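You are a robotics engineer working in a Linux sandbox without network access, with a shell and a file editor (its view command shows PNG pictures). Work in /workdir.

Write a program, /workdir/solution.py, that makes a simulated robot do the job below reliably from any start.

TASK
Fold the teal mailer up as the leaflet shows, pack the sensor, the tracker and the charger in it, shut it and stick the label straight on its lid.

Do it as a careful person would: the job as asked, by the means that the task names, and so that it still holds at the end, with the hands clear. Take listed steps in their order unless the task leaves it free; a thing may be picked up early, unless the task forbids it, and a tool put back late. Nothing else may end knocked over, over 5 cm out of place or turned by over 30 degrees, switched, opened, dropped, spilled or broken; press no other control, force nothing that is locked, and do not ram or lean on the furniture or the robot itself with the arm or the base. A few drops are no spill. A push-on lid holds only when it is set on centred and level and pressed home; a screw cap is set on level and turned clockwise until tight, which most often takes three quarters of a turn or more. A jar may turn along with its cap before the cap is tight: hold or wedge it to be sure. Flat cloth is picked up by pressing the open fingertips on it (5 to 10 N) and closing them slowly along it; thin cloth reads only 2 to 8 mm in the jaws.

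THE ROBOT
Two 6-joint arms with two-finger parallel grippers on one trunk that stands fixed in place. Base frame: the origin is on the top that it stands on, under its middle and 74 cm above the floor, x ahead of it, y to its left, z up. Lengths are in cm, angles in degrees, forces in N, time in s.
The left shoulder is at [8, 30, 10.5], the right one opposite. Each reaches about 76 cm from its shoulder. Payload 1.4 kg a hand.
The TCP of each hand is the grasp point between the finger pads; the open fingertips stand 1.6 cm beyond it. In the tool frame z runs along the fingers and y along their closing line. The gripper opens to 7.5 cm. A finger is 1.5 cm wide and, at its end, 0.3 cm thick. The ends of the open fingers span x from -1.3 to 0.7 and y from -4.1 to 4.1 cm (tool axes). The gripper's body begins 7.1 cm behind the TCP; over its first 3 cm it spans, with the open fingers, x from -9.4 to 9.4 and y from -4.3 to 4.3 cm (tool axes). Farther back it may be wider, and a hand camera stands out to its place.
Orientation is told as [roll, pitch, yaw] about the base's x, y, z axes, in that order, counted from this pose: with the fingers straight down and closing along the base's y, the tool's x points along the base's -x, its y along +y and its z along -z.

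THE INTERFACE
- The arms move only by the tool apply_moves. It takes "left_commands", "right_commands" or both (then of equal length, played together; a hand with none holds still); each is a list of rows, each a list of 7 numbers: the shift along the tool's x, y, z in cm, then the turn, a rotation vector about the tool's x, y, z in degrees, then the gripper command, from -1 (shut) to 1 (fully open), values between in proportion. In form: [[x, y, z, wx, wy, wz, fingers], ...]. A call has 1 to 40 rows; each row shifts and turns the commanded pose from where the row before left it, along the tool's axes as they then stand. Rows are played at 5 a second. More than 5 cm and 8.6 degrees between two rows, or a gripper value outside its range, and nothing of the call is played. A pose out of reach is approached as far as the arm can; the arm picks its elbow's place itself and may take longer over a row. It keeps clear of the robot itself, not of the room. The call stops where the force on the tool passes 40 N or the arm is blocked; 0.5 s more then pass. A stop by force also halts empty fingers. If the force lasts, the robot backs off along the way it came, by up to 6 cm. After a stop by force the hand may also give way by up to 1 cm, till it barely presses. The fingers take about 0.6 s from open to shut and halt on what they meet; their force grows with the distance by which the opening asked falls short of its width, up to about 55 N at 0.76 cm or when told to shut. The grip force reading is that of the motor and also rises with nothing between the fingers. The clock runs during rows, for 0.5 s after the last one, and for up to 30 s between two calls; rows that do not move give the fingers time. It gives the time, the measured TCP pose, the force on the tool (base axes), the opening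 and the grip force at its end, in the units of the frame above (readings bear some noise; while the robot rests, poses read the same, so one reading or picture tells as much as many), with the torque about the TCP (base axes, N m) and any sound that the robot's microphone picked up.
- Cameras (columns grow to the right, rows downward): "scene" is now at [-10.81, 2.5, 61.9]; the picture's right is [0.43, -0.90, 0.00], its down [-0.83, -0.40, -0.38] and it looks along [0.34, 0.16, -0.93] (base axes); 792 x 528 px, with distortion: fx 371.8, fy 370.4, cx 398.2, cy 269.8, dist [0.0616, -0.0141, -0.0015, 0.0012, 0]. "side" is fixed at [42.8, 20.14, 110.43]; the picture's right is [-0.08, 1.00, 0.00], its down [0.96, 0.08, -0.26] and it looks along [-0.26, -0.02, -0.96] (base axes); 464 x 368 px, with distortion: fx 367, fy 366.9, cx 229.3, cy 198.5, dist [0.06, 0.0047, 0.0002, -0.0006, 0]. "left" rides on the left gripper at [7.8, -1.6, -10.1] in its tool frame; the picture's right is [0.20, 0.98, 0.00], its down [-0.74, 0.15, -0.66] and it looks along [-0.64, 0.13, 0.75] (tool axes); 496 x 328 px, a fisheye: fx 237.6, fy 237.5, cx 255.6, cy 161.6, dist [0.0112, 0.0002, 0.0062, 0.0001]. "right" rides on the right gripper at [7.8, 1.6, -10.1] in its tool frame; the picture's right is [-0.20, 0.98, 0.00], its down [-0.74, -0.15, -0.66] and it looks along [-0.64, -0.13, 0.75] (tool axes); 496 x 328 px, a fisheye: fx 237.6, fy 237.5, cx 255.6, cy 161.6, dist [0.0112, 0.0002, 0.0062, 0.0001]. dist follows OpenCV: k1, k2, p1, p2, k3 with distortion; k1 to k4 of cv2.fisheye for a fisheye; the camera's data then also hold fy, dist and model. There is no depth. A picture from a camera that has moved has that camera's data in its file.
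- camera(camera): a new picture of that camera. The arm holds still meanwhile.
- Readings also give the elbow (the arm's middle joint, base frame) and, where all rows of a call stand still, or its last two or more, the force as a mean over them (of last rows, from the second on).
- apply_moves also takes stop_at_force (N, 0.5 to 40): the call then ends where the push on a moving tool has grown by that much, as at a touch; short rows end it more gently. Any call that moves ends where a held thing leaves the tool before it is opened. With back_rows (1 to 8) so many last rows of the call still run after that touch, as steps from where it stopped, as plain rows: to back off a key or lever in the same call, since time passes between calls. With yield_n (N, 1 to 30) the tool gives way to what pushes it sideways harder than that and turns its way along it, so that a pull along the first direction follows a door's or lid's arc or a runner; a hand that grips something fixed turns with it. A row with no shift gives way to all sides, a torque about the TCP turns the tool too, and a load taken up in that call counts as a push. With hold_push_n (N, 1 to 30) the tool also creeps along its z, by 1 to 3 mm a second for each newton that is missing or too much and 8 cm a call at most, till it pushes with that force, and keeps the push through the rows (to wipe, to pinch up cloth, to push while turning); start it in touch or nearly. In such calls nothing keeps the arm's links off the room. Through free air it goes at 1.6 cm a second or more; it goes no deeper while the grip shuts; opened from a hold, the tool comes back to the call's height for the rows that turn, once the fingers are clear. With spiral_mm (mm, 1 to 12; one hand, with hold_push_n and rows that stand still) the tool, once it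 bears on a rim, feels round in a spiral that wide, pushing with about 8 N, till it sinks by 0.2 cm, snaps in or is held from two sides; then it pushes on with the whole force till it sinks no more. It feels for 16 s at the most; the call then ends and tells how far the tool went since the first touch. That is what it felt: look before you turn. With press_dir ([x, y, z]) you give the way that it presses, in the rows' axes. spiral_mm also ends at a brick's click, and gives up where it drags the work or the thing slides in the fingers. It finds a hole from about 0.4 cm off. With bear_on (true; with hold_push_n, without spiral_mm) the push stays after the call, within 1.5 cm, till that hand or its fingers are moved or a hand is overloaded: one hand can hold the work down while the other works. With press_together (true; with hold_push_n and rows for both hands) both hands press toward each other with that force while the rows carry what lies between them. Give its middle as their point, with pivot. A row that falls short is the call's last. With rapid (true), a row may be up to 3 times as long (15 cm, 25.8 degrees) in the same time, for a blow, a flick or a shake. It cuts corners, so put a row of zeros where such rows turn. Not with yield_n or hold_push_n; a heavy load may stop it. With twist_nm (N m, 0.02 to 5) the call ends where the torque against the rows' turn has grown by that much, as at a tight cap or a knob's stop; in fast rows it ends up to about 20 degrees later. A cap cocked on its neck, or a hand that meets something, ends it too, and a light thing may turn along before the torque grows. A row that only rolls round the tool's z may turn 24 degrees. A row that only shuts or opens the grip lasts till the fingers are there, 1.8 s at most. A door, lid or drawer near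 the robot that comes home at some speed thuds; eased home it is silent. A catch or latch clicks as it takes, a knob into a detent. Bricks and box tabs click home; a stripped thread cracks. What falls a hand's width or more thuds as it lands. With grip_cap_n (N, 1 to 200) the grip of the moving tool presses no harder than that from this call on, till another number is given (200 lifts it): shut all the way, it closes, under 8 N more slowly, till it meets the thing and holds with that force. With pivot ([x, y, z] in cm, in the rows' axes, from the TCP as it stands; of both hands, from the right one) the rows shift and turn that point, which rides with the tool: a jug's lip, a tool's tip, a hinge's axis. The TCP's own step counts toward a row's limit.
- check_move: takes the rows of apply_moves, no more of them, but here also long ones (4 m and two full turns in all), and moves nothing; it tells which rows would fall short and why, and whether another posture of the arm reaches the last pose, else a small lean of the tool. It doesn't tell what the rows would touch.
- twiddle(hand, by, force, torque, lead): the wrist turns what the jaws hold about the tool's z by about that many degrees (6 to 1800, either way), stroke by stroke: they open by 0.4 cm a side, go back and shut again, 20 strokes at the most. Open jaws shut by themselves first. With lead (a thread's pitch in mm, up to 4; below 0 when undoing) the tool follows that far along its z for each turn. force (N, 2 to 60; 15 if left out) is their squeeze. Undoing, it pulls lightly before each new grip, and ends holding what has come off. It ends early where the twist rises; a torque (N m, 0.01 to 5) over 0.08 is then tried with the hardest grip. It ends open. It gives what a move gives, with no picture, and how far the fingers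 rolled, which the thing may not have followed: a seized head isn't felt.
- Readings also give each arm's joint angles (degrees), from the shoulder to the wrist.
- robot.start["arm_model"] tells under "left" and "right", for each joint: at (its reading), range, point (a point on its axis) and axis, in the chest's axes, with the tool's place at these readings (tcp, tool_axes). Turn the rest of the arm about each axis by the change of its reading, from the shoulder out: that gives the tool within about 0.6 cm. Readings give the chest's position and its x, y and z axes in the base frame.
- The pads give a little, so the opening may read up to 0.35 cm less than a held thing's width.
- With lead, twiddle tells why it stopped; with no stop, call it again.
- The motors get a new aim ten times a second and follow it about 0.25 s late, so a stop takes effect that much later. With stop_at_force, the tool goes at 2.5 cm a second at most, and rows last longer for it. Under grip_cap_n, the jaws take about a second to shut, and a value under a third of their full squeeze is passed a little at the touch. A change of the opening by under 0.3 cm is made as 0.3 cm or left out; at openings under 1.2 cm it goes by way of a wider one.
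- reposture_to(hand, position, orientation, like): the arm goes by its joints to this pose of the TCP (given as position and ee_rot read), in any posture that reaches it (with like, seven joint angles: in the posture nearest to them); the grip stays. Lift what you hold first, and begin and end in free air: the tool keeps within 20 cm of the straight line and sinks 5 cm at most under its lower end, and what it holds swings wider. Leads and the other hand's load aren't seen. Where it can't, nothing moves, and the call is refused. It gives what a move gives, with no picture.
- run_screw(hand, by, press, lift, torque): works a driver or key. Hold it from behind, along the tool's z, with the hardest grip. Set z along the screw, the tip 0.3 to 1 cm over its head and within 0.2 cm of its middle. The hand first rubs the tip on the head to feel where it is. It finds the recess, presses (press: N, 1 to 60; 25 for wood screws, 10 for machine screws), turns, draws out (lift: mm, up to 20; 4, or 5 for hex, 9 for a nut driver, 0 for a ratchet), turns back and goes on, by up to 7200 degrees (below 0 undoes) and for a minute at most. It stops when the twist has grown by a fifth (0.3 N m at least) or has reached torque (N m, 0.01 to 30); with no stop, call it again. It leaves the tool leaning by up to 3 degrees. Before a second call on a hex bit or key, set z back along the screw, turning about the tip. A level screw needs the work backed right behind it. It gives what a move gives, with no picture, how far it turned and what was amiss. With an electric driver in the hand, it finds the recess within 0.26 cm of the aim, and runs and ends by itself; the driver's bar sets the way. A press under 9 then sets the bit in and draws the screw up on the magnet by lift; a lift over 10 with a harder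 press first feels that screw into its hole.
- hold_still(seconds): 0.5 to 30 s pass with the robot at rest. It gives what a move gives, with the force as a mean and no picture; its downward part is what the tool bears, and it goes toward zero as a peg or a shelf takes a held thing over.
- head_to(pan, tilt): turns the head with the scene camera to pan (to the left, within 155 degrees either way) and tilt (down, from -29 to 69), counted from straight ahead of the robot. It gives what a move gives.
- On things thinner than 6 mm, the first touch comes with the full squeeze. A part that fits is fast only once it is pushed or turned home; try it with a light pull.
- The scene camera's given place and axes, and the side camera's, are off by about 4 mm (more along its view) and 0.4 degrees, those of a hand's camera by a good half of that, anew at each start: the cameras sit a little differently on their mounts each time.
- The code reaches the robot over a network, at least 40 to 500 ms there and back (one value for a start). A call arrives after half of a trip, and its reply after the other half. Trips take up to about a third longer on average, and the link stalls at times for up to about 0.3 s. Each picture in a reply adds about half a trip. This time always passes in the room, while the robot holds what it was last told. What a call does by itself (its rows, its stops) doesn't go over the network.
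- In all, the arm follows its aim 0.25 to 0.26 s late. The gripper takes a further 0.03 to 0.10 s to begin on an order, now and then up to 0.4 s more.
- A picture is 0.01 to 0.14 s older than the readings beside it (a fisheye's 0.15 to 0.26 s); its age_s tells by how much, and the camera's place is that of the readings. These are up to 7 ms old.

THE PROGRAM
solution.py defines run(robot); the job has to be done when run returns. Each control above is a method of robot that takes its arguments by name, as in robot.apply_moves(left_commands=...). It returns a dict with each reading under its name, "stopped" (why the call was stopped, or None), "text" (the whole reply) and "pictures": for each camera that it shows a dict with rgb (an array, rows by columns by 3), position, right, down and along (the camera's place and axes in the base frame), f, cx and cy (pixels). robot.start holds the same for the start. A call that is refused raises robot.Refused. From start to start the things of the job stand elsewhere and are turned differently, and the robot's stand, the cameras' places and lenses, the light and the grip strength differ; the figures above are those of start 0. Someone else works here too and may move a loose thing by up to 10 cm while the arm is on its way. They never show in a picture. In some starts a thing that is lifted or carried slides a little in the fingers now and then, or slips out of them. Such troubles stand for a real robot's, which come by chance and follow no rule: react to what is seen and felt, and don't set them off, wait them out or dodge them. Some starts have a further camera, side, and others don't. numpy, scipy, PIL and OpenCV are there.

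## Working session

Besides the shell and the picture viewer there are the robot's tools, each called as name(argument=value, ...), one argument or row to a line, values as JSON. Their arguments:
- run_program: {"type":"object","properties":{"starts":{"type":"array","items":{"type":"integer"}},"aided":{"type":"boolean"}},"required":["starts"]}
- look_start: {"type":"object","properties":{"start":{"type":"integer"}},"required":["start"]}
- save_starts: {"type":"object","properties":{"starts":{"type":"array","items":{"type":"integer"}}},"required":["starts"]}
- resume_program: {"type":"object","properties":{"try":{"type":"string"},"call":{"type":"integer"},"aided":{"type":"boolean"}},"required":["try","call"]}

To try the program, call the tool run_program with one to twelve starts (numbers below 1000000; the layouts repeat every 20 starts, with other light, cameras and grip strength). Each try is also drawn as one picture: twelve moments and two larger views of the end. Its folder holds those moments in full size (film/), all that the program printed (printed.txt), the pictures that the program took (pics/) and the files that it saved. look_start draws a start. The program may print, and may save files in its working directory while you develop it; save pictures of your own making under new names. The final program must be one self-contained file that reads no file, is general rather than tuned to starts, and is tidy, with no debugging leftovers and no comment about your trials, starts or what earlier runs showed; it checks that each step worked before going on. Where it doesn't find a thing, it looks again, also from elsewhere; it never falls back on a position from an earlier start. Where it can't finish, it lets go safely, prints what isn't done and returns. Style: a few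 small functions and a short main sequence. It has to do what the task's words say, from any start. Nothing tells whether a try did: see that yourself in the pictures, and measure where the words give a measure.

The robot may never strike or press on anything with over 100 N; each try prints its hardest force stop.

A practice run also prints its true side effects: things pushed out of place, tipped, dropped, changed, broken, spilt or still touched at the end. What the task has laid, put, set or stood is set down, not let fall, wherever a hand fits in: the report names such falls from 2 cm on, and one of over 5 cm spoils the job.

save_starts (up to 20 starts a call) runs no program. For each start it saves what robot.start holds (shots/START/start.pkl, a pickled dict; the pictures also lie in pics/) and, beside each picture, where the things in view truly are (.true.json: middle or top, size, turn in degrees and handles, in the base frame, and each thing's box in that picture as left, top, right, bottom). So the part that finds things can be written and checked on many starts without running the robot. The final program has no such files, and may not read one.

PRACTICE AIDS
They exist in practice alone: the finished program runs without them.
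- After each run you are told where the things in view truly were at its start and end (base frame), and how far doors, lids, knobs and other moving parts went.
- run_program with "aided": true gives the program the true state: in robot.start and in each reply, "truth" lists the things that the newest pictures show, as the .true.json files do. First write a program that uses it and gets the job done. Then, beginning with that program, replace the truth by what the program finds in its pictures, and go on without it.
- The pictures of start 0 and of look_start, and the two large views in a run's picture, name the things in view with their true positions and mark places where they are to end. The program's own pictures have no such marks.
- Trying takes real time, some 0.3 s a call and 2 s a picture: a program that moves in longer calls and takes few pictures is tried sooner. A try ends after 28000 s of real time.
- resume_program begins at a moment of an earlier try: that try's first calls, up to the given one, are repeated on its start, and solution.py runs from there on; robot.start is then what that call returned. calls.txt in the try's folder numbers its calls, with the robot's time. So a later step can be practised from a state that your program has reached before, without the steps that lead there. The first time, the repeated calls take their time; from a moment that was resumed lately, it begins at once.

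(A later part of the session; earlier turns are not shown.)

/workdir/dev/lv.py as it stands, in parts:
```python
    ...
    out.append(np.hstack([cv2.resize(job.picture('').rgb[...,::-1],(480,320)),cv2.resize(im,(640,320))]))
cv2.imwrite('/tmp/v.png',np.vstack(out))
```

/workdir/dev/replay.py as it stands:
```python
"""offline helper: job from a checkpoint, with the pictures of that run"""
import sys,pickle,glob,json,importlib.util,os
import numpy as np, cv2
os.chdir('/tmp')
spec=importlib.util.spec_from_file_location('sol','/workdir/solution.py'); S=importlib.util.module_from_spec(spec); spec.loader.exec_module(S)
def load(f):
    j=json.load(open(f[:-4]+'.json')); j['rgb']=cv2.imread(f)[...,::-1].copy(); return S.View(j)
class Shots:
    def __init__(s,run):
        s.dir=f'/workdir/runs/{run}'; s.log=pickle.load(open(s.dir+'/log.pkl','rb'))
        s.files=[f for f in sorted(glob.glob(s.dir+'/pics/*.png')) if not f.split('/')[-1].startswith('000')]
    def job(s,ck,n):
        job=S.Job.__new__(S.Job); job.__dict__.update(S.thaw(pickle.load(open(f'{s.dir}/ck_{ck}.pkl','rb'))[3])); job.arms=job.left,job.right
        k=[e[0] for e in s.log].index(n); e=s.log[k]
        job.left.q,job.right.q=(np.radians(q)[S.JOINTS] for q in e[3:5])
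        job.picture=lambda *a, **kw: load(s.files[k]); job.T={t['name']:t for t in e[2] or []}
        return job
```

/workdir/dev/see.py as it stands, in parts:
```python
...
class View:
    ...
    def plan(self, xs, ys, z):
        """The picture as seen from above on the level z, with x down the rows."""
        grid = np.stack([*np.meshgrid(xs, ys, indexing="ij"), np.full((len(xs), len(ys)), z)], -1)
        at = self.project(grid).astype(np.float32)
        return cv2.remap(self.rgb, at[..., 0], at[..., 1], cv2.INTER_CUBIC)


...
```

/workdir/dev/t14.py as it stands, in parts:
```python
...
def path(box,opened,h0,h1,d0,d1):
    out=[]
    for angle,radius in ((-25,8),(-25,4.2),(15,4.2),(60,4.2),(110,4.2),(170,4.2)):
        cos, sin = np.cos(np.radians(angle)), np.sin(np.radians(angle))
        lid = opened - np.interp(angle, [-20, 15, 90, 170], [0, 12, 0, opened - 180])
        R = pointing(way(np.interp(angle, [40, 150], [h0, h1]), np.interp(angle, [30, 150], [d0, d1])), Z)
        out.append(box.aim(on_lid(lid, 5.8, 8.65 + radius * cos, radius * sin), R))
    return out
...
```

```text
The mailer is folded, packed, shut and labelled.

start 81: the program ran to its end; ended at 1187 s after 511 calls; force stops 0; side effects: none; picture: runs/056_start81/film.png
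truly, at the start (base frame, cm): teal mailer middle [21.6, 13.9, 0.2], turned 114.0 degrees; sensor middle [26.7, -15.4, 0.9], turned 102.0 degrees; teal mailer inside top [21.2, 13.8, 0.3], turned 114.0 degrees; tracker middle [13.2, -17.1, 0.9], turned 92.0 degrees; charger middle [6.2, -15.3, 0.9], turned 102.0 degrees; label middle [9.0, 60.7, 7.5], turned 99.0 degrees; teal mailer right front ear middle [24.6, 28.4, 0.2], turned to -0.0 degrees (shut 90.0, open 0.0); teal mailer front wall middle [29.6, 17.5, 0.2], turned to 0.0 degrees (shut 90.0, open 0.0); teal mailer left front ear middle [34.4, 6.5, 0.2], turned to -0.0 degrees (shut 90.0, open 0.0); teal mailer right outer wall middle [16.3, 25.8, 0.2], turned to -0.0 degrees (shut 90.0, open 0.0); teal mailer right wall top middle [14.9, 29.0, 0.2], turned to 0.0 degrees (shut 90.0, open 0.0); teal mailer right inner wall middle [13.5, 32.1, 0.2], turned to 0.0 degrees (shut 90.0, open 0.0); teal mailer left inner wall middle [29.6, -4.3, 0.2], turned to 0.0 degrees (shut 90.0, open 0.0); teal mailer left outer wall middle [26.8, 2.0, 0.2], turned to -0.0 degrees (shut 90.0, open 0.0); teal mailer left wall top middle [28.3, -1.1, 0.2], turned to 0.0 degrees (shut 90.0, open 0.0); teal mailer right back ear middle [8.8, 21.4, 0.2], turned to 0.0 degrees (shut 90.0, open 0.0)
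truly, at the end (base frame, cm): teal mailer middle [25.2, -5.6, 0.2], turned 37.0 degrees; sensor middle [28.4, -2.0, 1.2], turned 127.0 degrees; teal mailer inside top [25.0, -5.3, 0.3], turned 37.0 degrees; tracker middle [24.0, -5.7, 1.2], turned 128.0 degrees; charger middle [19.5, -8.5, 1.2], turned 126.0 degrees; label middle [25.7, -4.3, 6.4], turned -143.0 degrees; teal mailer left front ear middle [19.6, -13.9, 3.2], turned to 89.5 degrees (shut 90.0, open 0.0); teal mailer front wall middle [28.7, -10.2, 3.3], turned to 89.5 degrees (shut 90.0, open 0.0); teal mailer tuck flap middle [28.5, -9.9, 3.2], turned to 88.1 degrees (shut 90.0, open 0.0); teal mailer left wall top middle [17.6, -11.4, 6.5], turned to 87.8 degrees (shut 90.0, open 0.0); teal mailer left lid wing middle [18.2, -10.8, 3.9], turned to 89.1 degrees (shut 90.0, open 0.0); teal mailer left outer wall middle [17.4, -11.6, 3.3], turned to 89.6 degrees (shut 90.0, open 0.0); teal mailer left inner wall middle [17.9, -11.1, 3.4], turned to 91.5 degrees (shut 90.0, open 0.0); teal mailer lid middle [25.2, -5.6, 6.2], turned to 91.5 degrees (shut 90.0, open 0.0); teal mailer left back ear middle [15.8, -8.9, 3.1], turned to 89.5 degrees (shut 90.0, open 0.0); teal mailer right front ear middle [34.8, -2.4, 3.2], turned to 89.5 degrees (shut 90.0, open 0.0)
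truly, parts that move: teal mailer right front ear turns from 90 (shut) to 0 (open) degrees: -0 at the start, -71.4 to 155.6 on the way, 89.5 at the end; teal mailer front wall turns from 90 (shut) to 0 (open) degrees: 0 at the start, 0 to 158.9 on the way, 89.5 at the end; teal mailer left front ear turns from 90 (shut) to 0 (open) degrees: -0 at the start, -71.4 to 156.4 on the way, 89.5 at the end; teal mailer right outer wall turns from 90 (shut) to 0 (open) degrees: -0 at the start, -0.5 to 90.5 on the way, 89.6 at the end; teal mailer right wall top turns from 90 (shut) to 0 (open) degrees: 0 at the start, 0 to 98.3 on the way, 85.2 at the end; teal mailer right inner wall turns from 90 (shut) to 0 (open) degrees: 0 at the start, 0 to 110 on the way, 94.1 at the end; teal mailer left inner wall turns from 90 (shut) to 0 (open) degrees: 0 at the start, 0 to 99.9 on the way, 91.5 at the end; teal mailer left outer wall turns from 90 (shut) to 0 (open) degrees: -0 at the start, -0.1 to 90.5 on the way, 89.6 at the end
The mailer is folded, packed, shut and labelled.

start 82: the program ran to its end; ended at 1170 s after 503 calls; force stops 0; side effects: none; picture: runs/056_start82/film.png
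truly, at the start (base frame, cm): teal mailer middle [19.9, 12.6, 0.2], turned 69.0 degrees; sensor middle [22.1, -22.8, 0.9], turned 82.0 degrees; teal mailer inside top [19.5, 12.7, 0.3], turned 69.0 degrees; tracker middle [14.3, -18.1, 0.9], turned 56.0 degrees; charger middle [1.8, -13.3, 0.9], turned 132.0 degrees; label middle [11.5, 49.9, 7.5], turned 62.0 degrees; teal mailer right front ear middle [32.3, 20.7, 0.2], turned to -0.0 degrees (shut 90.0, open 0.0); teal mailer right inner wall middle [27.0, 31.2, 0.2], turned to 0.0 degrees (shut 90.0, open 0.0); teal mailer right wall top middle [25.8, 28.0, 0.2], turned to 0.0 degrees (shut 90.0, open 0.0); teal mailer right outer wall middle [24.5, 24.7, 0.2], turned to -0.0 degrees (shut 90.0, open 0.0); teal mailer front wall middle [28.1, 9.4, 0.2], turned to 0.0 degrees (shut 90.0, open 0.0); teal mailer right back ear middle [16.1, 26.8, 0.2], turned to 0.0 degrees (shut 90.0, open 0.0); teal mailer back wall middle [11.7, 15.7, 0.2], turned to -0.0 degrees (shut 90.0, open 0.0); teal mailer left front ear middle [23.7, -1.7, 0.2], turned to -0.0 degrees (shut 90.0, open 0.0); teal mailer right lid wing middle [7.5, 29.1, 0.2], turned to 0.0 degrees (shut 90.0, open 0.0); teal mailer left inner wall middle [12.8, -6.1, 0.2], turned to 0.0 degrees (shut 90.0, open 0.0)
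truly, at the end (base frame, cm): teal mailer middle [25.9, -5.6, 0.2], turned 36.0 degrees; sensor middle [29.1, -2.1, 1.2], turned 127.0 degrees; teal mailer inside top [25.7, -5.3, 0.3], turned 36.0 degrees; tracker middle [24.8, -5.5, 1.2], turned 127.0 degrees; charger middle [20.2, -8.1, 1.2], turned 123.0 degrees; label middle [27.5, -4.4, 6.4], turned -146.0 degrees; teal mailer left front ear middle [20.0, -13.7, 3.2], turned to 89.5 degrees (shut 90.0, open 0.0); teal mailer front wall middle [29.2, -10.3, 3.3], turned to 89.5 degrees (shut 90.0, open 0.0); teal mailer tuck flap middle [29.0, -10.0, 3.2], turned to 88.1 degrees (shut 90.0, open 0.0); teal mailer left wall top middle [18.2, -11.2, 6.5], turned to 88.2 degrees (shut 90.0, open 0.0); teal mailer left lid wing middle [18.7, -10.6, 3.9], turned to 89.1 degrees (shut 90.0, open 0.0); teal mailer left outer wall middle [17.9, -11.4, 3.3], turned to 89.6 degrees (shut 90.0, open 0.0); teal mailer left inner wall middle [18.5, -10.9, 3.4], turned to 91.1 degrees (shut 90.0, open 0.0); teal mailer lid middle [25.9, -5.6, 6.2], turned to 91.5 degrees (shut 90.0, open 0.0); teal mailer left back ear middle [16.4, -8.6, 3.1], turned to 89.5 degrees (shut 90.0, open 0.0); label feeder middle [7.9, 51.8, 3.8], turned 62.0 degrees
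truly, parts that move: teal mailer right front ear turns from 90 (shut) to 0 (open) degrees: -0 at the start, -71.2 to 156 on the way, 89.5 at the end; teal mailer right inner wall turns from 90 (shut) to 0 (open) degrees: 0 at the start, 0 to 96.3 on the way, 91.8 at the end; teal mailer right wall top turns from 90 (shut) to 0 (open) degrees: 0 at the start, 0 to 98.8 on the way, 87.5 at the end; teal mailer right outer wall turns from 90 (shut) to 0 (open) degrees: -0 at the start, -0.4 to 90.5 on the way, 89.6 at the end; teal mailer front wall turns from 90 (shut) to 0 (open) degrees: 0 at the start, 0 to 158.9 on the way, 89.5 at the end; teal mailer right back ear turns from 90 (shut) to 0 (open) degrees: 0 at the start, -73 to 157.5 on the way, 89.5 at the end; teal mailer back wall turns from 90 (shut) to 0 (open) degrees: -0 at the start, -0.1 to 159.4 on the way, 90.9 at the end; teal mailer left front ear turns from 90 (shut) to 0 (open) degrees: -0 at the start, -71.2 to 156.1 on the way, 89.5 at the end
The mailer is folded, packed, shut and labelled.

start 83: the program ran to its end; ended at 1072 s after 486 calls; force stops 0; side effects: none; picture: runs/056_start83/film.png
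truly, at the start (base frame, cm): teal mailer middle [23.0, 18.9, 0.2], turned 84.0 degrees; sensor middle [24.0, -12.9, 0.9], turned 67.0 degrees; teal mailer inside top [22.6, 19.0, 0.3], turned 84.0 degrees; tracker middle [11.5, -12.6, 0.9], turned 77.0 degrees; charger middle [2.4, -13.5, 0.9], turned 102.0 degrees; label middle [4.3, 49.1, 7.5], turned 64.0 degrees; teal mailer right front ear middle [32.9, 30.0, 0.2], turned to -0.0 degrees (shut 90.0, open 0.0); teal mailer front wall middle [31.7, 18.0, 0.2], turned to 0.0 degrees (shut 90.0, open 0.0); teal mailer right outer wall middle [24.4, 31.8, 0.2], turned to -0.0 degrees (shut 90.0, open 0.0); teal mailer right wall top middle [24.7, 35.3, 0.2], turned to 0.0 degrees (shut 90.0, open 0.0); teal mailer right inner wall middle [25.1, 38.7, 0.2], turned to 0.0 degrees (shut 90.0, open 0.0); teal mailer right back ear middle [15.6, 31.7, 0.2], turned to 0.0 degrees (shut 90.0, open 0.0); teal mailer left front ear middle [30.4, 6.1, 0.2], turned to -0.0 degrees (shut 90.0, open 0.0); teal mailer back wall middle [14.3, 19.8, 0.2], turned to -0.0 degrees (shut 90.0, open 0.0); teal mailer left outer wall middle [21.7, 6.0, 0.2], turned to -0.0 degrees (shut 90.0, open 0.0); teal mailer left wall top middle [21.3, 2.5, 0.2], turned to 0.0 degrees (shut 90.0, open 0.0)
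truly, at the end (base frame, cm): teal mailer middle [25.5, -5.7, 0.2], turned 35.0 degrees; sensor middle [29.0, -2.3, 1.2], turned 127.0 degrees; teal mailer inside top [25.3, -5.4, 0.3], turned 35.0 degrees; tracker middle [24.7, -5.4, 1.2], turned 126.0 degrees; charger middle [20.1, -7.9, 1.2], turned 124.0 degrees; label middle [27.3, -4.1, 6.4], turned -144.0 degrees; teal mailer left front ear middle [19.6, -13.8, 3.2], turned to 89.5 degrees (shut 90.0, open 0.0); teal mailer front wall middle [28.8, -10.3, 3.3], turned to 89.4 degrees (shut 90.0, open 0.0); teal mailer tuck flap middle [28.7, -10.1, 3.2], turned to 88.1 degrees (shut 90.0, open 0.0); teal mailer left wall top middle [17.8, -11.2, 6.5], turned to 86.2 degrees (shut 90.0, open 0.0); teal mailer left lid wing middle [18.3, -10.7, 3.9], turned to 89.1 degrees (shut 90.0, open 0.0); teal mailer left outer wall middle [17.5, -11.4, 3.3], turned to 89.6 degrees (shut 90.0, open 0.0); teal mailer left inner wall middle [18.1, -11.0, 3.4], turned to 93.1 degrees (shut 90.0, open 0.0); teal mailer lid middle [25.5, -5.6, 6.2], turned to 91.5 degrees (shut 90.0, open 0.0); teal mailer left back ear middle [16.0, -8.7, 3.1], turned to 89.5 degrees (shut 90.0, open 0.0); teal mailer right front ear middle [35.1, -2.8, 3.2], turned to 89.5 degrees (shut 90.0, open 0.0)
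truly, parts that move: teal mailer right front ear turns from 90 (shut) to 0 (open) degrees: -0 at the start, -75.8 to 156.6 on the way, 89.5 at the end; teal mailer front wall turns from 90 (shut) to 0 (open) degrees: 0 at the start, -0.1 to 160.3 on the way, 89.4 at the end; teal mailer right outer wall turns from 90 (shut) to 0 (open) degrees: -0 at the start, -0.4 to 90.5 on the way, 89.6 at the end; teal mailer right wall top turns from 90 (shut) to 0 (open) degrees: 0 at the start, -0.1 to 98.6 on the way, 89.1 at the end; teal mailer right inner wall turns from 90 (shut) to 0 (open) degrees: 0 at the start, 0 to 100.4 on the way, 90.2 at the end; teal mailer right back ear turns from 90 (shut) to 0 (open) degrees: 0 at the start, -76.1 to 157.5 on the way, 89.5 at the end; teal mailer left front ear turns from 90 (shut) to 0 (open) degrees: -0 at the start, -75.8 to 156.2 on the way, 89.5 at the end; teal mailer back wall turns from 90 (shut) to 0 (open) degrees: -0 at the start, -0 to 160.4 on the way, 90.9 at the end
The mailer is folded, packed, shut and labelled.

start 84: the program ran to its end; ended at 1057 s after 464 calls; force stops 0; side effects: none; picture: runs/056_start84/film.png
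truly, at the start (base frame, cm): teal mailer middle [22.8, 17.2, 0.2], turned 83.0 degrees; sensor middle [26.7, -13.6, 0.9], turned 115.0 degrees; teal mailer inside top [22.4, 17.3, 0.3], turned 83.0 degrees; tracker middle [13.5, -13.5, 0.9], turned 80.0 degrees; charger middle [4.4, -9.0, 0.9], turned 90.0 degrees; label middle [-1.4, 56.8, 7.5], turned 100.0 degrees; teal mailer right front ear middle [32.9, 28.0, 0.2], turned to -0.0 degrees (shut 90.0, open 0.0); teal mailer right outer wall middle [24.4, 30.1, 0.2], turned to -0.0 degrees (shut 90.0, open 0.0); teal mailer front wall middle [31.5, 16.1, 0.2], turned to 0.0 degrees (shut 90.0, open 0.0); teal mailer right wall top middle [24.8, 33.6, 0.2], turned to 0.0 degrees (shut 90.0, open 0.0); teal mailer right inner wall middle [25.3, 37.0, 0.2], turned to 0.0 degrees (shut 90.0, open 0.0); teal mailer right back ear middle [15.7, 30.2, 0.2], turned to 0.0 degrees (shut 90.0, open 0.0); teal mailer left front ear middle [29.9, 4.2, 0.2], turned to -0.0 degrees (shut 90.0, open 0.0); teal mailer back wall middle [14.0, 18.3, 0.2], turned to -0.0 degrees (shut 90.0, open 0.0); teal mailer left outer wall middle [21.1, 4.3, 0.2], turned to -0.0 degrees (shut 90.0, open 0.0); teal mailer right lid wing middle [6.8, 30.4, 0.2], turned to 0.0 degrees (shut 90.0, open 0.0)
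truly, at the end (base frame, cm): teal mailer middle [25.9, -5.2, 0.2], turned 36.0 degrees; sensor middle [29.6, -1.0, 1.2], turned 127.0 degrees; teal mailer inside top [25.7, -4.9, 0.3], turned 36.0 degrees; tracker middle [25.5, -4.7, 1.2], turned 127.0 degrees; charger middle [20.9, -7.7, 1.2], turned 123.0 degrees; label middle [27.2, -4.1, 6.4], turned -144.0 degrees; teal mailer left front ear middle [20.1, -13.4, 3.2], turned to 89.5 degrees (shut 90.0, open 0.0); teal mailer front wall middle [29.2, -9.8, 3.3], turned to 89.4 degrees (shut 90.0, open 0.0); teal mailer tuck flap middle [29.1, -9.6, 3.2], turned to 88.1 degrees (shut 90.0, open 0.0); teal mailer left wall top middle [18.2, -10.8, 6.5], turned to 86.3 degrees (shut 90.0, open 0.0); teal mailer left lid wing middle [18.8, -10.3, 3.9], turned to 89.7 degrees (shut 90.0, open 0.0); teal mailer left outer wall middle [17.9, -11.0, 3.3], turned to 89.6 degrees (shut 90.0, open 0.0); teal mailer left inner wall middle [18.5, -10.6, 3.4], turned to 93.1 degrees (shut 90.0, open 0.0); teal mailer lid middle [25.9, -5.2, 6.2], turned to 91.4 degrees (shut 90.0, open 0.0); teal mailer left back ear middle [16.4, -8.3, 3.1], turned to 89.5 degrees (shut 90.0, open 0.0); teal mailer right back ear middle [31.8, 2.9, 3.1], turned to 89.5 degrees (shut 90.0, open 0.0)
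truly, parts that move: teal mailer right front ear turns from 90 (shut) to 0 (open) degrees: -0 at the start, -76.3 to 155.9 on the way, 89.5 at the end; teal mailer right outer wall turns from 90 (shut) to 0 (open) degrees: -0 at the start, -0.4 to 90.5 on the way, 89.6 at the end; teal mailer front wall turns from 90 (shut) to 0 (open) degrees: 0 at the start, 0 to 160.4 on the way, 89.4 at the end; teal mailer right wall top turns from 90 (shut) to 0 (open) degrees: 0 at the start, 0 to 97.8 on the way, 86.3 at the end; teal mailer right inner wall turns from 90 (shut) to 0 (open) degrees: 0 at the start, 0 to 95.4 on the way, 93.1 at the end; teal mailer right back ear turns from 90 (shut) to 0 (open) degrees: 0 at the start, -75.2 to 157.7 on the way, 89.5 at the end; teal mailer left front ear turns from 90 (shut) to 0 (open) degrees: -0 at the start, -76.3 to 156.7 on the way, 89.5 at the end; teal mailer back wall turns from 90 (shut) to 0 (open) degrees: -0 at the start, -0.1 to 160.1 on the way, 90.9 at the end
The mailer is folded, packed, shut and labelled.

start 85: the program ran to its end; ended at 1177 s after 513 calls; force stops 0; side effects: none; picture: runs/056_start85/film.png
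truly, at the start (base frame, cm): teal mailer middle [20.9, 21.1, 0.2], turned 89.0 degrees; sensor middle [22.9, -8.3, 0.9], turned 99.0 degrees; teal mailer inside top [20.5, 21.1, 0.3], turned 89.0 degrees; tracker middle [13.7, -9.1, 0.9], turned 117.0 degrees; charger middle [3.3, -13.0, 0.9], turned 123.0 degrees; label middle [5.5, 50.1, 7.5], turned 108.0 degrees; teal mailer right front ear middle [29.7, 33.0, 0.2], turned to -0.0 degrees (shut 90.0, open 0.0); teal mailer front wall middle [29.6, 21.0, 0.2], turned to 0.0 degrees (shut 90.0, open 0.0); teal mailer right outer wall middle [21.0, 34.1, 0.2], turned to -0.0 degrees (shut 90.0, open 0.0); teal mailer right wall top middle [21.1, 37.6, 0.2], turned to 0.0 degrees (shut 90.0, open 0.0); teal mailer right inner wall middle [21.1, 41.1, 0.2], turned to 0.0 degrees (shut 90.0, open 0.0); teal mailer left front ear middle [29.4, 9.1, 0.2], turned to -0.0 degrees (shut 90.0, open 0.0); teal mailer right back ear middle [12.3, 33.2, 0.2], turned to 0.0 degrees (shut 90.0, open 0.0); teal mailer left outer wall middle [20.7, 8.1, 0.2], turned to -0.0 degrees (shut 90.0, open 0.0); teal mailer back wall middle [12.1, 21.2, 0.2], turned to -0.0 degrees (shut 90.0, open 0.0); teal mailer left wall top middle [20.7, 4.7, 0.2], turned to 0.0 degrees (shut 90.0, open 0.0)
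truly, at the end (base frame, cm): teal mailer middle [25.8, -5.3, 0.2], turned 34.0 degrees; sensor middle [29.4, -1.9, 1.2], turned -57.0 degrees; teal mailer inside top [25.6, -4.9, 0.3], turned 34.0 degrees; tracker middle [24.7, -4.9, 1.2], turned 126.0 degrees; charger middle [20.1, -7.7, 1.2], turned 122.0 degrees; label middle [26.3, -4.0, 6.4], turned -148.0 degrees; teal mailer front wall middle [29.0, -9.9, 3.3], turned to 89.5 degrees (shut 90.0, open 0.0); teal mailer left front ear middle [19.8, -13.3, 3.2], turned to 89.5 degrees (shut 90.0, open 0.0); teal mailer tuck flap middle [28.8, -9.7, 3.2], turned to 88.1 degrees (shut 90.0, open 0.0); teal mailer left wall top middle [18.0, -10.6, 6.5], turned to 85.6 degrees (shut 90.0, open 0.0); teal mailer left lid wing middle [18.5, -10.1, 3.9], turned to 89.1 degrees (shut 90.0, open 0.0); teal mailer left inner wall middle [18.3, -10.4, 3.4], turned to 93.7 degrees (shut 90.0, open 0.0); teal mailer left outer wall middle [17.7, -10.8, 3.3], turned to 89.6 degrees (shut 90.0, open 0.0); teal mailer lid middle [25.8, -5.2, 6.2], turned to 91.5 degrees (shut 90.0, open 0.0); teal mailer left back ear middle [16.2, -8.1, 3.1], turned to 89.5 degrees (shut 90.0, open 0.0); teal mailer right front ear middle [35.4, -2.5, 3.2], turned to 89.5 degrees (shut 90.0, open 0.0)
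truly, parts that move: teal mailer right front ear turns from 90 (shut) to 0 (open) degrees: -0 at the start, -75.5 to 157 on the way, 89.5 at the end; teal mailer front wall turns from 90 (shut) to 0 (open) degrees: 0 at the start, -3.8 to 160.2 on the way, 89.5 at the end; teal mailer right outer wall turns from 90 (shut) to 0 (open) degrees: -0 at the start, -0.5 to 90.5 on the way, 89.6 at the end; teal mailer right wall top turns from 90 (shut) to 0 (open) degrees: 0 at the start, -0.1 to 98.8 on the way, 86.6 at the end; teal mailer right inner wall turns from 90 (shut) to 0 (open) degrees: 0 at the start, 0 to 98.7 on the way, 92.7 at the end; teal mailer left front ear turns from 90 (shut) to 0 (open) degrees: -0 at the start, -75.5 to 157.2 on the way, 89.5 at the end; teal mailer right back ear turns from 90 (shut) to 0 (open) degrees: 0 at the start, -74.5 to 157.5 on the way, 89.5 at the end; teal mailer left outer wall turns from 90 (shut) to 0 (open) degrees: -0 at the start, -0.1 to 90.5 on the way, 89.6 at the end
Starting this step again: the sensor is not in the fingers.
Starting this step again: the sensor had to be turned first.
The mailer is folded, packed, shut and labelled.

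start 86: the program ran to its end; ended at 1106 s after 489 calls; force stops 0; side effects: none; picture: runs/056_start86/film.png
truly, at the start (base frame, cm): teal mailer middle [23.1, 20.3, 0.2], turned 111.0 degrees; sensor middle [22.5, -16.7, 0.9], turned 109.0 degrees; teal mailer inside top [22.7, 20.2, 0.3], turned 111.0 degrees; tracker middle [13.1, -9.2, 0.9], turned 58.0 degrees; charger middle [4.2, -13.1, 0.9], turned 77.0 degrees; label middle [13.8, 54.4, 7.5], turned 126.0 degrees; teal mailer front wall middle [31.2, 23.6, 0.2], turned to 0.0 degrees (shut 90.0, open 0.0); teal mailer right front ear middle [26.7, 34.7, 0.2], turned to -0.0 degrees (shut 90.0, open 0.0); teal mailer left front ear middle [35.5, 12.4, 0.2], turned to -0.0 degrees (shut 90.0, open 0.0); teal mailer right outer wall middle [18.3, 32.4, 0.2], turned to -0.0 degrees (shut 90.0, open 0.0); teal mailer right wall top middle [17.0, 35.7, 0.2], turned to 0.0 degrees (shut 90.0, open 0.0); teal mailer left outer wall middle [27.8, 8.2, 0.2], turned to -0.0 degrees (shut 90.0, open 0.0); teal mailer right inner wall middle [15.8, 38.9, 0.2], turned to 0.0 degrees (shut 90.0, open 0.0); teal mailer left wall top middle [29.1, 5.0, 0.2], turned to 0.0 degrees (shut 90.0, open 0.0); teal mailer back wall middle [14.9, 17.1, 0.2], turned to -0.0 degrees (shut 90.0, open 0.0); teal mailer left inner wall middle [30.3, 1.8, 0.2], turned to 0.0 degrees (shut 90.0, open 0.0)
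truly, at the end (base frame, cm): teal mailer middle [25.9, -5.7, 0.2], turned 35.0 degrees; sensor middle [29.9, -2.2, 1.2], turned -55.0 degrees; teal mailer inside top [25.7, -5.3, 0.3], turned 35.0 degrees; tracker middle [25.6, -5.6, 1.2], turned 126.0 degrees; charger middle [21.0, -8.1, 1.2], turned 126.0 degrees; label middle [27.3, -4.5, 6.4], turned -144.0 degrees; teal mailer front wall middle [29.1, -10.3, 3.3], turned to 89.4 degrees (shut 90.0, open 0.0); teal mailer left front ear middle [19.9, -13.7, 3.2], turned to 89.5 degrees (shut 90.0, open 0.0); teal mailer tuck flap middle [29.0, -10.1, 3.2], turned to 88.1 degrees (shut 90.0, open 0.0); teal mailer left wall top middle [18.1, -11.1, 6.5], turned to 85.8 degrees (shut 90.0, open 0.0); teal mailer left lid wing middle [18.7, -10.6, 3.9], turned to 89.9 degrees (shut 90.0, open 0.0); teal mailer left inner wall middle [18.4, -10.9, 3.4], turned to 93.5 degrees (shut 90.0, open 0.0); teal mailer left outer wall middle [17.8, -11.3, 3.3], turned to 89.6 degrees (shut 90.0, open 0.0); teal mailer lid middle [25.9, -5.6, 6.2], turned to 91.5 degrees (shut 90.0, open 0.0); label feeder middle [10.5, 52.1, 3.8], turned 126.0 degrees; teal mailer left back ear middle [16.3, -8.6, 3.1], turned to 89.5 degrees (shut 90.0, open 0.0)
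truly, parts that move: teal mailer front wall turns from 90 (shut) to 0 (open) degrees: 0 at the start, 0 to 158.3 on the way, 89.4 at the end; teal mailer right front ear turns from 90 (shut) to 0 (open) degrees: -0 at the start, -69.6 to 156.3 on the way, 89.5 at the end; teal mailer left front ear turns from 90 (shut) to 0 (open) degrees: -0 at the start, -69.6 to 156.8 on the way, 89.5 at the end; teal mailer right outer wall turns from 90 (shut) to 0 (open) degrees: -0 at the start, -0.4 to 90.5 on the way, 89.6 at the end; teal mailer right wall top turns from 90 (shut) to 0 (open) degrees: 0 at the start, 0 to 98.6 on the way, 85 at the end; teal mailer left outer wall turns from 90 (shut) to 0 (open) degrees: -0 at the start, -0.1 to 90.5 on the way, 89.6 at the end; teal mailer right inner wall turns from 90 (shut) to 0 (open) degrees: 0 at the start, 0 to 99.1 on the way, 94.3 at the end; teal mailer left wall top turns from 90 (shut) to 0 (open) degrees: 0 at the start, 0 to 99 on the way, 85.8 at the end
The mailer is folded, packed, shut and labelled.

start 87: the program ran to its end; ended at 1091 s after 492 calls; force stops 1, the hardest at 40 N; side effects: none; picture: runs/056_start87/film.png
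truly, at the start (base frame, cm): teal mailer middle [17.1, 16.6, 0.2], turned 87.0 degrees; sensor middle [26.5, -7.6, 0.9], turned 92.0 degrees; teal mailer inside top [16.7, 16.6, 0.3], turned 87.0 degrees; tracker middle [15.0, -15.1, 0.9], turned 79.0 degrees; charger middle [0.7, -12.3, 0.9], turned 131.0 degrees; label middle [10.2, 59.8, 7.5], turned 126.0 degrees; teal mailer right front ear middle [26.5, 28.0, 0.2], turned to -0.0 degrees (shut 90.0, open 0.0); teal mailer front wall middle [25.9, 16.0, 0.2], turned to 0.0 degrees (shut 90.0, open 0.0); teal mailer right outer wall middle [17.9, 29.5, 0.2], turned to -0.0 degrees (shut 90.0, open 0.0); teal mailer right wall top middle [18.1, 33.0, 0.2], turned to 0.0 degrees (shut 90.0, open 0.0); teal mailer right inner wall middle [18.3, 36.4, 0.2], turned to 0.0 degrees (shut 90.0, open 0.0); teal mailer left front ear middle [25.1, 4.1, 0.2], turned to -0.0 degrees (shut 90.0, open 0.0); teal mailer right back ear middle [9.2, 29.0, 0.2], turned to 0.0 degrees (shut 90.0, open 0.0); teal mailer back wall middle [8.3, 17.1, 0.2], turned to -0.0 degrees (shut 90.0, open 0.0); teal mailer left outer wall middle [16.4, 3.6, 0.2], turned to -0.0 degrees (shut 90.0, open 0.0); teal mailer left inner wall middle [16.0, -3.3, 0.2], turned to 0.0 degrees (shut 90.0, open 0.0)
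truly, at the end (base frame, cm): teal mailer middle [26.0, -6.1, 0.2], turned 36.0 degrees; sensor middle [29.7, -2.7, 1.2], turned 126.0 degrees; teal mailer inside top [25.7, -5.8, 0.3], turned 36.0 degrees; tracker middle [25.3, -6.2, 1.2], turned 129.0 degrees; charger middle [20.6, -9.2, 1.2], turned 124.0 degrees; label middle [26.6, -5.0, 6.4], turned -145.0 degrees; teal mailer left front ear middle [20.1, -14.3, 3.2], turned to 89.5 degrees (shut 90.0, open 0.0); teal mailer front wall middle [29.3, -10.7, 3.3], turned to 89.4 degrees (shut 90.0, open 0.0); teal mailer tuck flap middle [29.1, -10.5, 3.2], turned to 88.1 degrees (shut 90.0, open 0.0); teal mailer left wall top middle [18.3, -11.7, 6.5], turned to 87.7 degrees (shut 90.0, open 0.0); teal mailer left lid wing middle [18.8, -11.2, 3.9], turned to 89.1 degrees (shut 90.0, open 0.0); teal mailer left outer wall middle [18.0, -11.9, 3.3], turned to 89.6 degrees (shut 90.0, open 0.0); teal mailer left inner wall middle [18.6, -11.5, 3.4], turned to 91.6 degrees (shut 90.0, open 0.0); teal mailer lid middle [26.0, -6.1, 6.2], turned to 91.5 degrees (shut 90.0, open 0.0); teal mailer left back ear middle [16.5, -9.2, 3.1], turned to 89.5 degrees (shut 90.0, open 0.0); teal mailer right front ear middle [35.5, -3.1, 3.2], turned to 89.5 degrees (shut 90.0, open 0.0)
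truly, parts that move: teal mailer right front ear turns from 90 (shut) to 0 (open) degrees: -0 at the start, -29.9 to 156.2 on the way, 89.5 at the end; teal mailer front wall turns from 90 (shut) to 0 (open) degrees: 0 at the start, 0 to 147.5 on the way, 89.4 at the end; teal mailer right outer wall turns from 90 (shut) to 0 (open) degrees: -0 at the start, -0.3 to 90.5 on the way, 89.6 at the end; teal mailer right wall top turns from 90 (shut) to 0 (open) degrees: 0 at the start, 0 to 98.9 on the way, 86.7 at the end; teal mailer right inner wall turns from 90 (shut) to 0 (open) degrees: 0 at the start, 0 to 97.8 on the way, 92.7 at the end; teal mailer left front ear turns from 90 (shut) to 0 (open) degrees: -0 at the start, -29.9 to 156.1 on the way, 89.5 at the end; teal mailer right back ear turns from 90 (shut) to 0 (open) degrees: 0 at the start, -77.5 to 156.9 on the way, 89.5 at the end; teal mailer back wall turns from 90 (shut) to 0 (open) degrees: -0 at the start, -0 to 160.8 on the way, 90.9 at the end
The mailer is folded, packed, shut and labelled.

start 88: the program ran to its end; ended at 1132 s after 468 calls; force stops 0; side effects: none; picture: runs/056_start88/film.png
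truly, at the start (base frame, cm): teal mailer middle [24.9, 21.1, 0.2], turned 95.0 degrees; sensor middle [23.3, -8.0, 0.9], turned 101.0 degrees; teal mailer inside top [24.5, 21.0, 0.3], turned 95.0 degrees; tracker middle [14.2, -15.3, 0.9], turned 48.0 degrees; charger middle [13.4, -0.5, 0.9], turned 131.0 degrees; label middle [3.2, 50.4, 7.5], turned 85.0 degrees; teal mailer right front ear middle [32.5, 33.8, 0.2], turned to -0.0 degrees (shut 90.0, open 0.0); teal mailer front wall middle [33.7, 21.8, 0.2], turned to -0.0 degrees (shut 90.0, open 0.0); teal mailer right outer wall middle [23.8, 34.0, 0.2], turned to -0.0 degrees (shut 90.0, open 0.0); teal mailer right wall top middle [23.5, 37.5, 0.2], turned to 0.0 degrees (shut 90.0, open 0.0); teal mailer left front ear middle [34.6, 9.9, 0.2], turned to -0.0 degrees (shut 90.0, open 0.0); teal mailer right inner wall middle [23.2, 40.9, 0.2], turned to 0.0 degrees (shut 90.0, open 0.0); teal mailer right back ear middle [15.3, 32.3, 0.2], turned to 0.0 degrees (shut 90.0, open 0.0); teal mailer left outer wall middle [26.1, 8.1, 0.2], turned to -0.0 degrees (shut 90.0, open 0.0); teal mailer back wall middle [16.1, 20.3, 0.2], turned to -0.0 degrees (shut 90.0, open 0.0); teal mailer left wall top middle [26.4, 4.7, 0.2], turned to 0.0 degrees (shut 90.0, open 0.0)
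truly, at the end (base frame, cm): teal mailer middle [26.2, -5.7, 0.2], turned 35.0 degrees; sensor middle [29.5, -2.2, 1.2], turned 126.0 degrees; teal mailer inside top [25.9, -5.3, 0.3], turned 35.0 degrees; tracker middle [24.9, -5.2, 1.2], turned 125.0 degrees; charger middle [21.4, -9.1, 1.2], turned 125.0 degrees; label middle [27.3, -4.7, 6.4], turned -145.0 degrees; teal mailer left front ear middle [20.2, -13.8, 3.2], turned to 89.5 degrees (shut 90.0, open 0.0); teal mailer front wall middle [29.4, -10.3, 3.3], turned to 89.4 degrees (shut 90.0, open 0.0); teal mailer tuck flap middle [29.3, -10.1, 3.2], turned to 88.1 degrees (shut 90.0, open 0.0); teal mailer left wall top middle [18.4, -11.2, 6.5], turned to 87.4 degrees (shut 90.0, open 0.0); teal mailer left lid wing middle [19.0, -10.6, 3.9], turned to 89.1 degrees (shut 90.0, open 0.0); teal mailer left outer wall middle [18.1, -11.4, 3.3], turned to 89.6 degrees (shut 90.0, open 0.0); teal mailer left inner wall middle [18.7, -10.9, 3.4], turned to 92.0 degrees (shut 90.0, open 0.0); teal mailer lid middle [26.1, -5.6, 6.2], turned to 91.5 degrees (shut 90.0, open 0.0); teal mailer left back ear middle [16.6, -8.6, 3.1], turned to 89.5 degrees (shut 90.0, open 0.0); teal mailer right back ear middle [32.2, 2.3, 3.1], turned to 89.5 degrees (shut 90.0, open 0.0)
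truly, parts that move: teal mailer right front ear turns from 90 (shut) to 0 (open) degrees: -0 at the start, -60.5 to 156.9 on the way, 89.5 at the end; teal mailer front wall turns from 90 (shut) to 0 (open) degrees: -0 at the start, -0 to 155.7 on the way, 89.4 at the end; teal mailer right outer wall turns from 90 (shut) to 0 (open) degrees: -0 at the start, -0.3 to 90.5 on the way, 89.6 at the end; teal mailer right wall top turns from 90 (shut) to 0 (open) degrees: 0 at the start, 0 to 98.8 on the way, 87.4 at the end; teal mailer left front ear turns from 90 (shut) to 0 (open) degrees: -0 at the start, -60.5 to 156.6 on the way, 89.5 at the end; teal mailer right inner wall turns from 90 (shut) to 0 (open) degrees: 0 at the start, 0 to 96.9 on the way, 92 at the end; teal mailer right back ear turns from 90 (shut) to 0 (open) degrees: 0 at the start, -75.9 to 157.5 on the way, 89.5 at the end; teal mailer left outer wall turns from 90 (shut) to 0 (open) degrees: -0 at the start, -0.1 to 90.5 on the way, 89.6 at the end
The mailer is folded, packed, shut and labelled.

start 89: the program ran to its end; ended at 1211 s after 489 calls; force stops 0; side effects: none; picture: runs/056_start89/film.png
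truly, at the start (base frame, cm): teal mailer middle [20.6, 16.5, 0.2], turned 113.0 degrees; sensor middle [27.3, -13.9, 0.9], turned 128.0 degrees; teal mailer inside top [20.3, 16.4, 0.3], turned 113.0 degrees; tracker middle [17.7, -15.9, 0.9], turned 77.0 degrees; charger middle [3.1, -14.0, 0.9], turned 117.0 degrees; label middle [16.9, 51.1, 7.5], turned 88.0 degrees; teal mailer front wall middle [28.7, 19.9, 0.2], turned to 0.0 degrees (shut 90.0, open 0.0); teal mailer right front ear middle [24.0, 30.9, 0.2], turned to -0.0 degrees (shut 90.0, open 0.0); teal mailer left front ear middle [33.2, 8.8, 0.2], turned to -0.0 degrees (shut 90.0, open 0.0); teal mailer right outer wall middle [15.6, 28.5, 0.2], turned to -0.0 degrees (shut 90.0, open 0.0); teal mailer right wall top middle [14.3, 31.8, 0.2], turned to 0.0 degrees (shut 90.0, open 0.0); teal mailer left outer wall middle [25.6, 4.5, 0.2], turned to -0.0 degrees (shut 90.0, open 0.0); teal mailer left inner wall middle [28.3, -1.8, 0.2], turned to 0.0 degrees (shut 90.0, open 0.0); teal mailer left wall top middle [27.0, 1.3, 0.2], turned to 0.0 degrees (shut 90.0, open 0.0); teal mailer back wall middle [12.5, 13.1, 0.2], turned to -0.0 degrees (shut 90.0, open 0.0); teal mailer right back ear middle [8.0, 24.3, 0.2], turned to 0.0 degrees (shut 90.0, open 0.0)
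truly, at the end (base frame, cm): teal mailer middle [25.6, -5.5, 0.2], turned 35.0 degrees; sensor middle [29.5, -2.2, 1.2], turned 126.0 degrees; teal mailer inside top [25.4, -5.2, 0.3], turned 35.0 degrees; tracker middle [24.7, -5.2, 1.2], turned 125.0 degrees; charger middle [20.0, -7.8, 1.2], turned 123.0 degrees; label middle [27.2, -4.5, 6.4], turned -145.0 degrees; teal mailer left front ear middle [19.7, -13.6, 3.2], turned to 89.5 degrees (shut 90.0, open 0.0); teal mailer front wall middle [28.9, -10.2, 3.3], turned to 89.4 degrees (shut 90.0, open 0.0); teal mailer tuck flap middle [28.7, -10.0, 3.2], turned to 88.2 degrees (shut 90.0, open 0.0); teal mailer left wall top middle [17.8, -11.0, 6.5], turned to 86.4 degrees (shut 90.0, open 0.0); label feeder middle [12.8, 51.3, 3.8], turned 88.0 degrees; teal mailer left lid wing middle [18.4, -10.5, 3.9], turned to 89.1 degrees (shut 90.0, open 0.0); teal mailer left outer wall middle [17.6, -11.2, 3.3], turned to 89.6 degrees (shut 90.0, open 0.0); teal mailer left inner wall middle [18.2, -10.8, 3.4], turned to 92.9 degrees (shut 90.0, open 0.0); teal mailer lid middle [25.6, -5.5, 6.2], turned to 91.4 degrees (shut 90.0, open 0.0); teal mailer left back ear middle [16.1, -8.5, 3.1], turned to 89.5 degrees (shut 90.0, open 0.0)
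truly, parts that move: teal mailer front wall turns from 90 (shut) to 0 (open) degrees: 0 at the start, 0 to 159.2 on the way, 89.4 at the end; teal mailer right front ear turns from 90 (shut) to 0 (open) degrees: -0 at the start, -72.4 to 156.4 on the way, 89.5 at the end; teal mailer left front ear turns from 90 (shut) to 0 (open) degrees: -0 at the start, -72.4 to 155.5 on the way, 89.5 at the end; teal mailer right outer wall turns from 90 (shut) to 0 (open) degrees: -0 at the start, -0.5 to 90.5 on the way, 89.6 at the end; teal mailer right wall top turns from 90 (shut) to 0 (open) degrees: 0 at the start, 0 to 98.2 on the way, 86.6 at the end; teal mailer left outer wall turns from 90 (shut) to 0 (open) degrees: -0 at the start, -0.1 to 90.5 on the way, 89.6 at the end; teal mailer left inner wall turns from 90 (shut) to 0 (open) degrees: 0 at the start, 0 to 108.2 on the way, 92.9 at the end; teal mailer left wall top turns from 90 (shut) to 0 (open) degrees: 0 at the start, 0 to 98.8 on the way, 86.4 at the end
The mailer is folded, packed, shut and labelled.
```

```bash
cd /workdir; ls runs/056_start78 runs/056_start78/film; ls runs/056_start78/pics | tail -12; ls *.png /workdir/dev/*.png /workdir/dev/*leaf* 2>/dev/null | head -20
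```

```text
runs/056_start78:
calls.txt
film
film.png
pics
printed.txt
solution.py

runs/056_start78/film:
00_0s.png
01_161s.png
02_347s.png
03_645s.png
04_759s.png
05_928s.png
06_1012s.png
07_1090s.png
08_1136s.png
09_1202s.png
10_1302s.png
11_1305s.png
500_scene.json
500_scene.png
509_scene.json
509_scene.png
510_scene.json
510_scene.png
539_scene.json
539_scene.png
540_scene.json
540_scene.png
541_scene.json
541_scene.png
```

View /workdir/runs/056_start78/film.png

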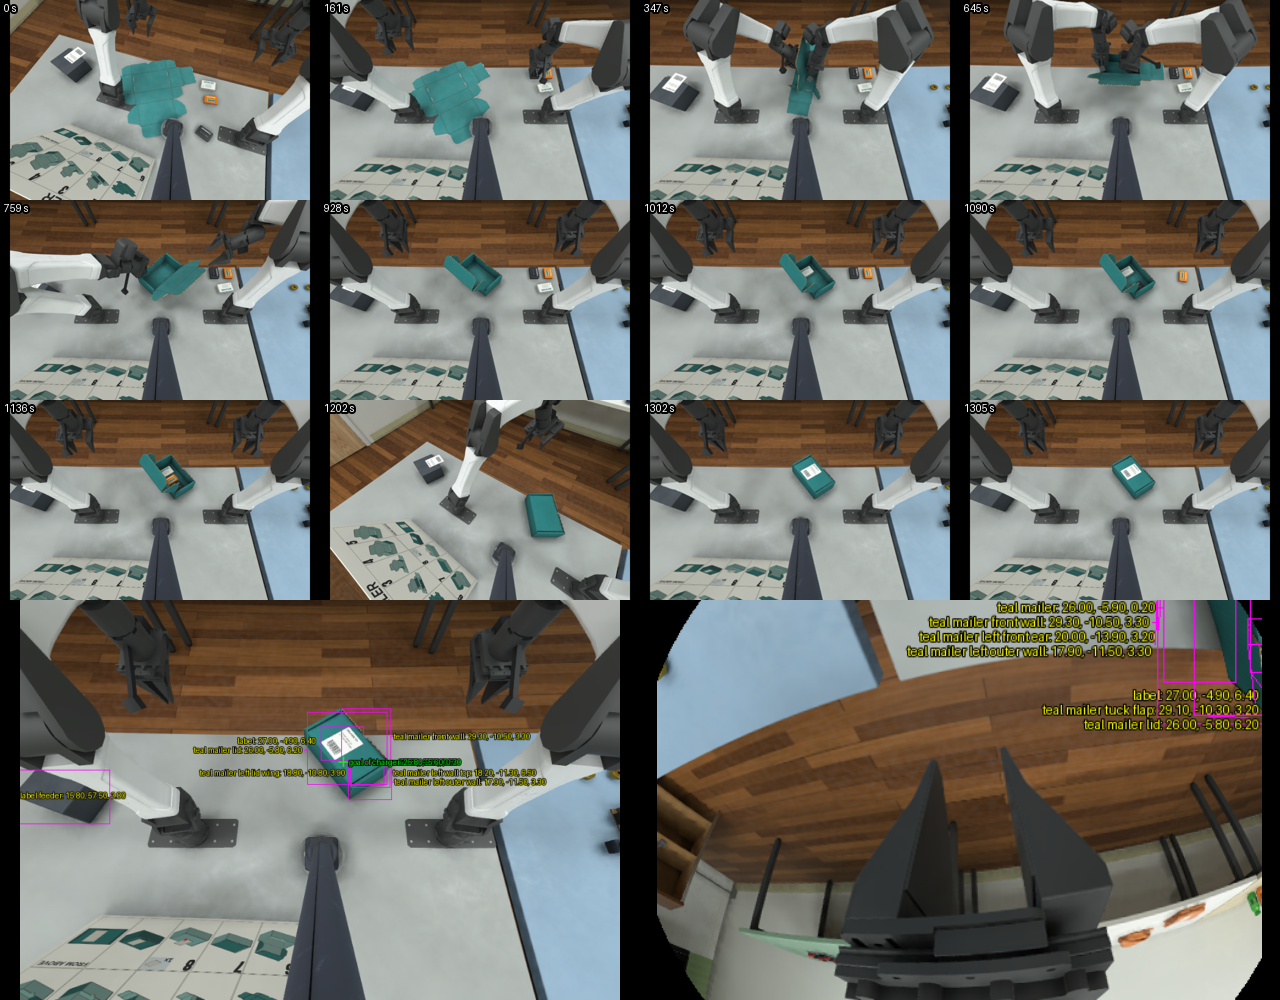

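```bash
cd /workdir; cat > /tmp/c.py <<'E'
import sys,glob,json,cv2,numpy as np
sys.path.insert(0,'/workdir/dev')
from replay import *
run=sys.argv[1]; ims=[]
for d in sorted(glob.glob(f'/workdir/runs/{run}_start*')):
    f=sorted(glob.glob(d+'/pics/*_scene.png'))[-1]; v=load(f)
    xs=np.arange(12,40,0.08); ys=np.arange(-20,8,0.08)
    im=v.plan(xs[::-1],ys[::-1],6.4)[...,::-1].copy()
    ims.append(cv2.putText(im,d.split('start')[-1],(5,25),0,.8,(0,255,255),2))
ims+= [np.zeros_like(ims[0])]*(12-len(ims))
cv2.imwrite('/tmp/v.png',np.vstack([np.hstack(ims[i:i+4]) for i in (0,4,8)]))
E
python3 /tmp/c.py 056; python3 - <<'E'
import cv2,glob
a=cv2.imread('/workdir/start0/pics/000_scene.png'); b=cv2.imread('/workdir/start0/pics/000_side.png')
import numpy as np
a=cv2.resize(a[330:528,0:420][::-1,::-1],None,fx=3,fy=3,interpolation=cv2.INTER_CUBIC); b=cv2.resize(b[10:135,170:340],None,fx=7.4,fy=7.4,interpolation=cv2.INTER_CUBIC)
cv2.imwrite('/tmp/w.png',np.vstack([a[:,:1250],b[:,:1250]]))
E
ls /workdir/*.png /workdir/*/*leaf* /tmp/*leaf* 2>/dev/null
```

```text
/workdir/view/leaf.png
```

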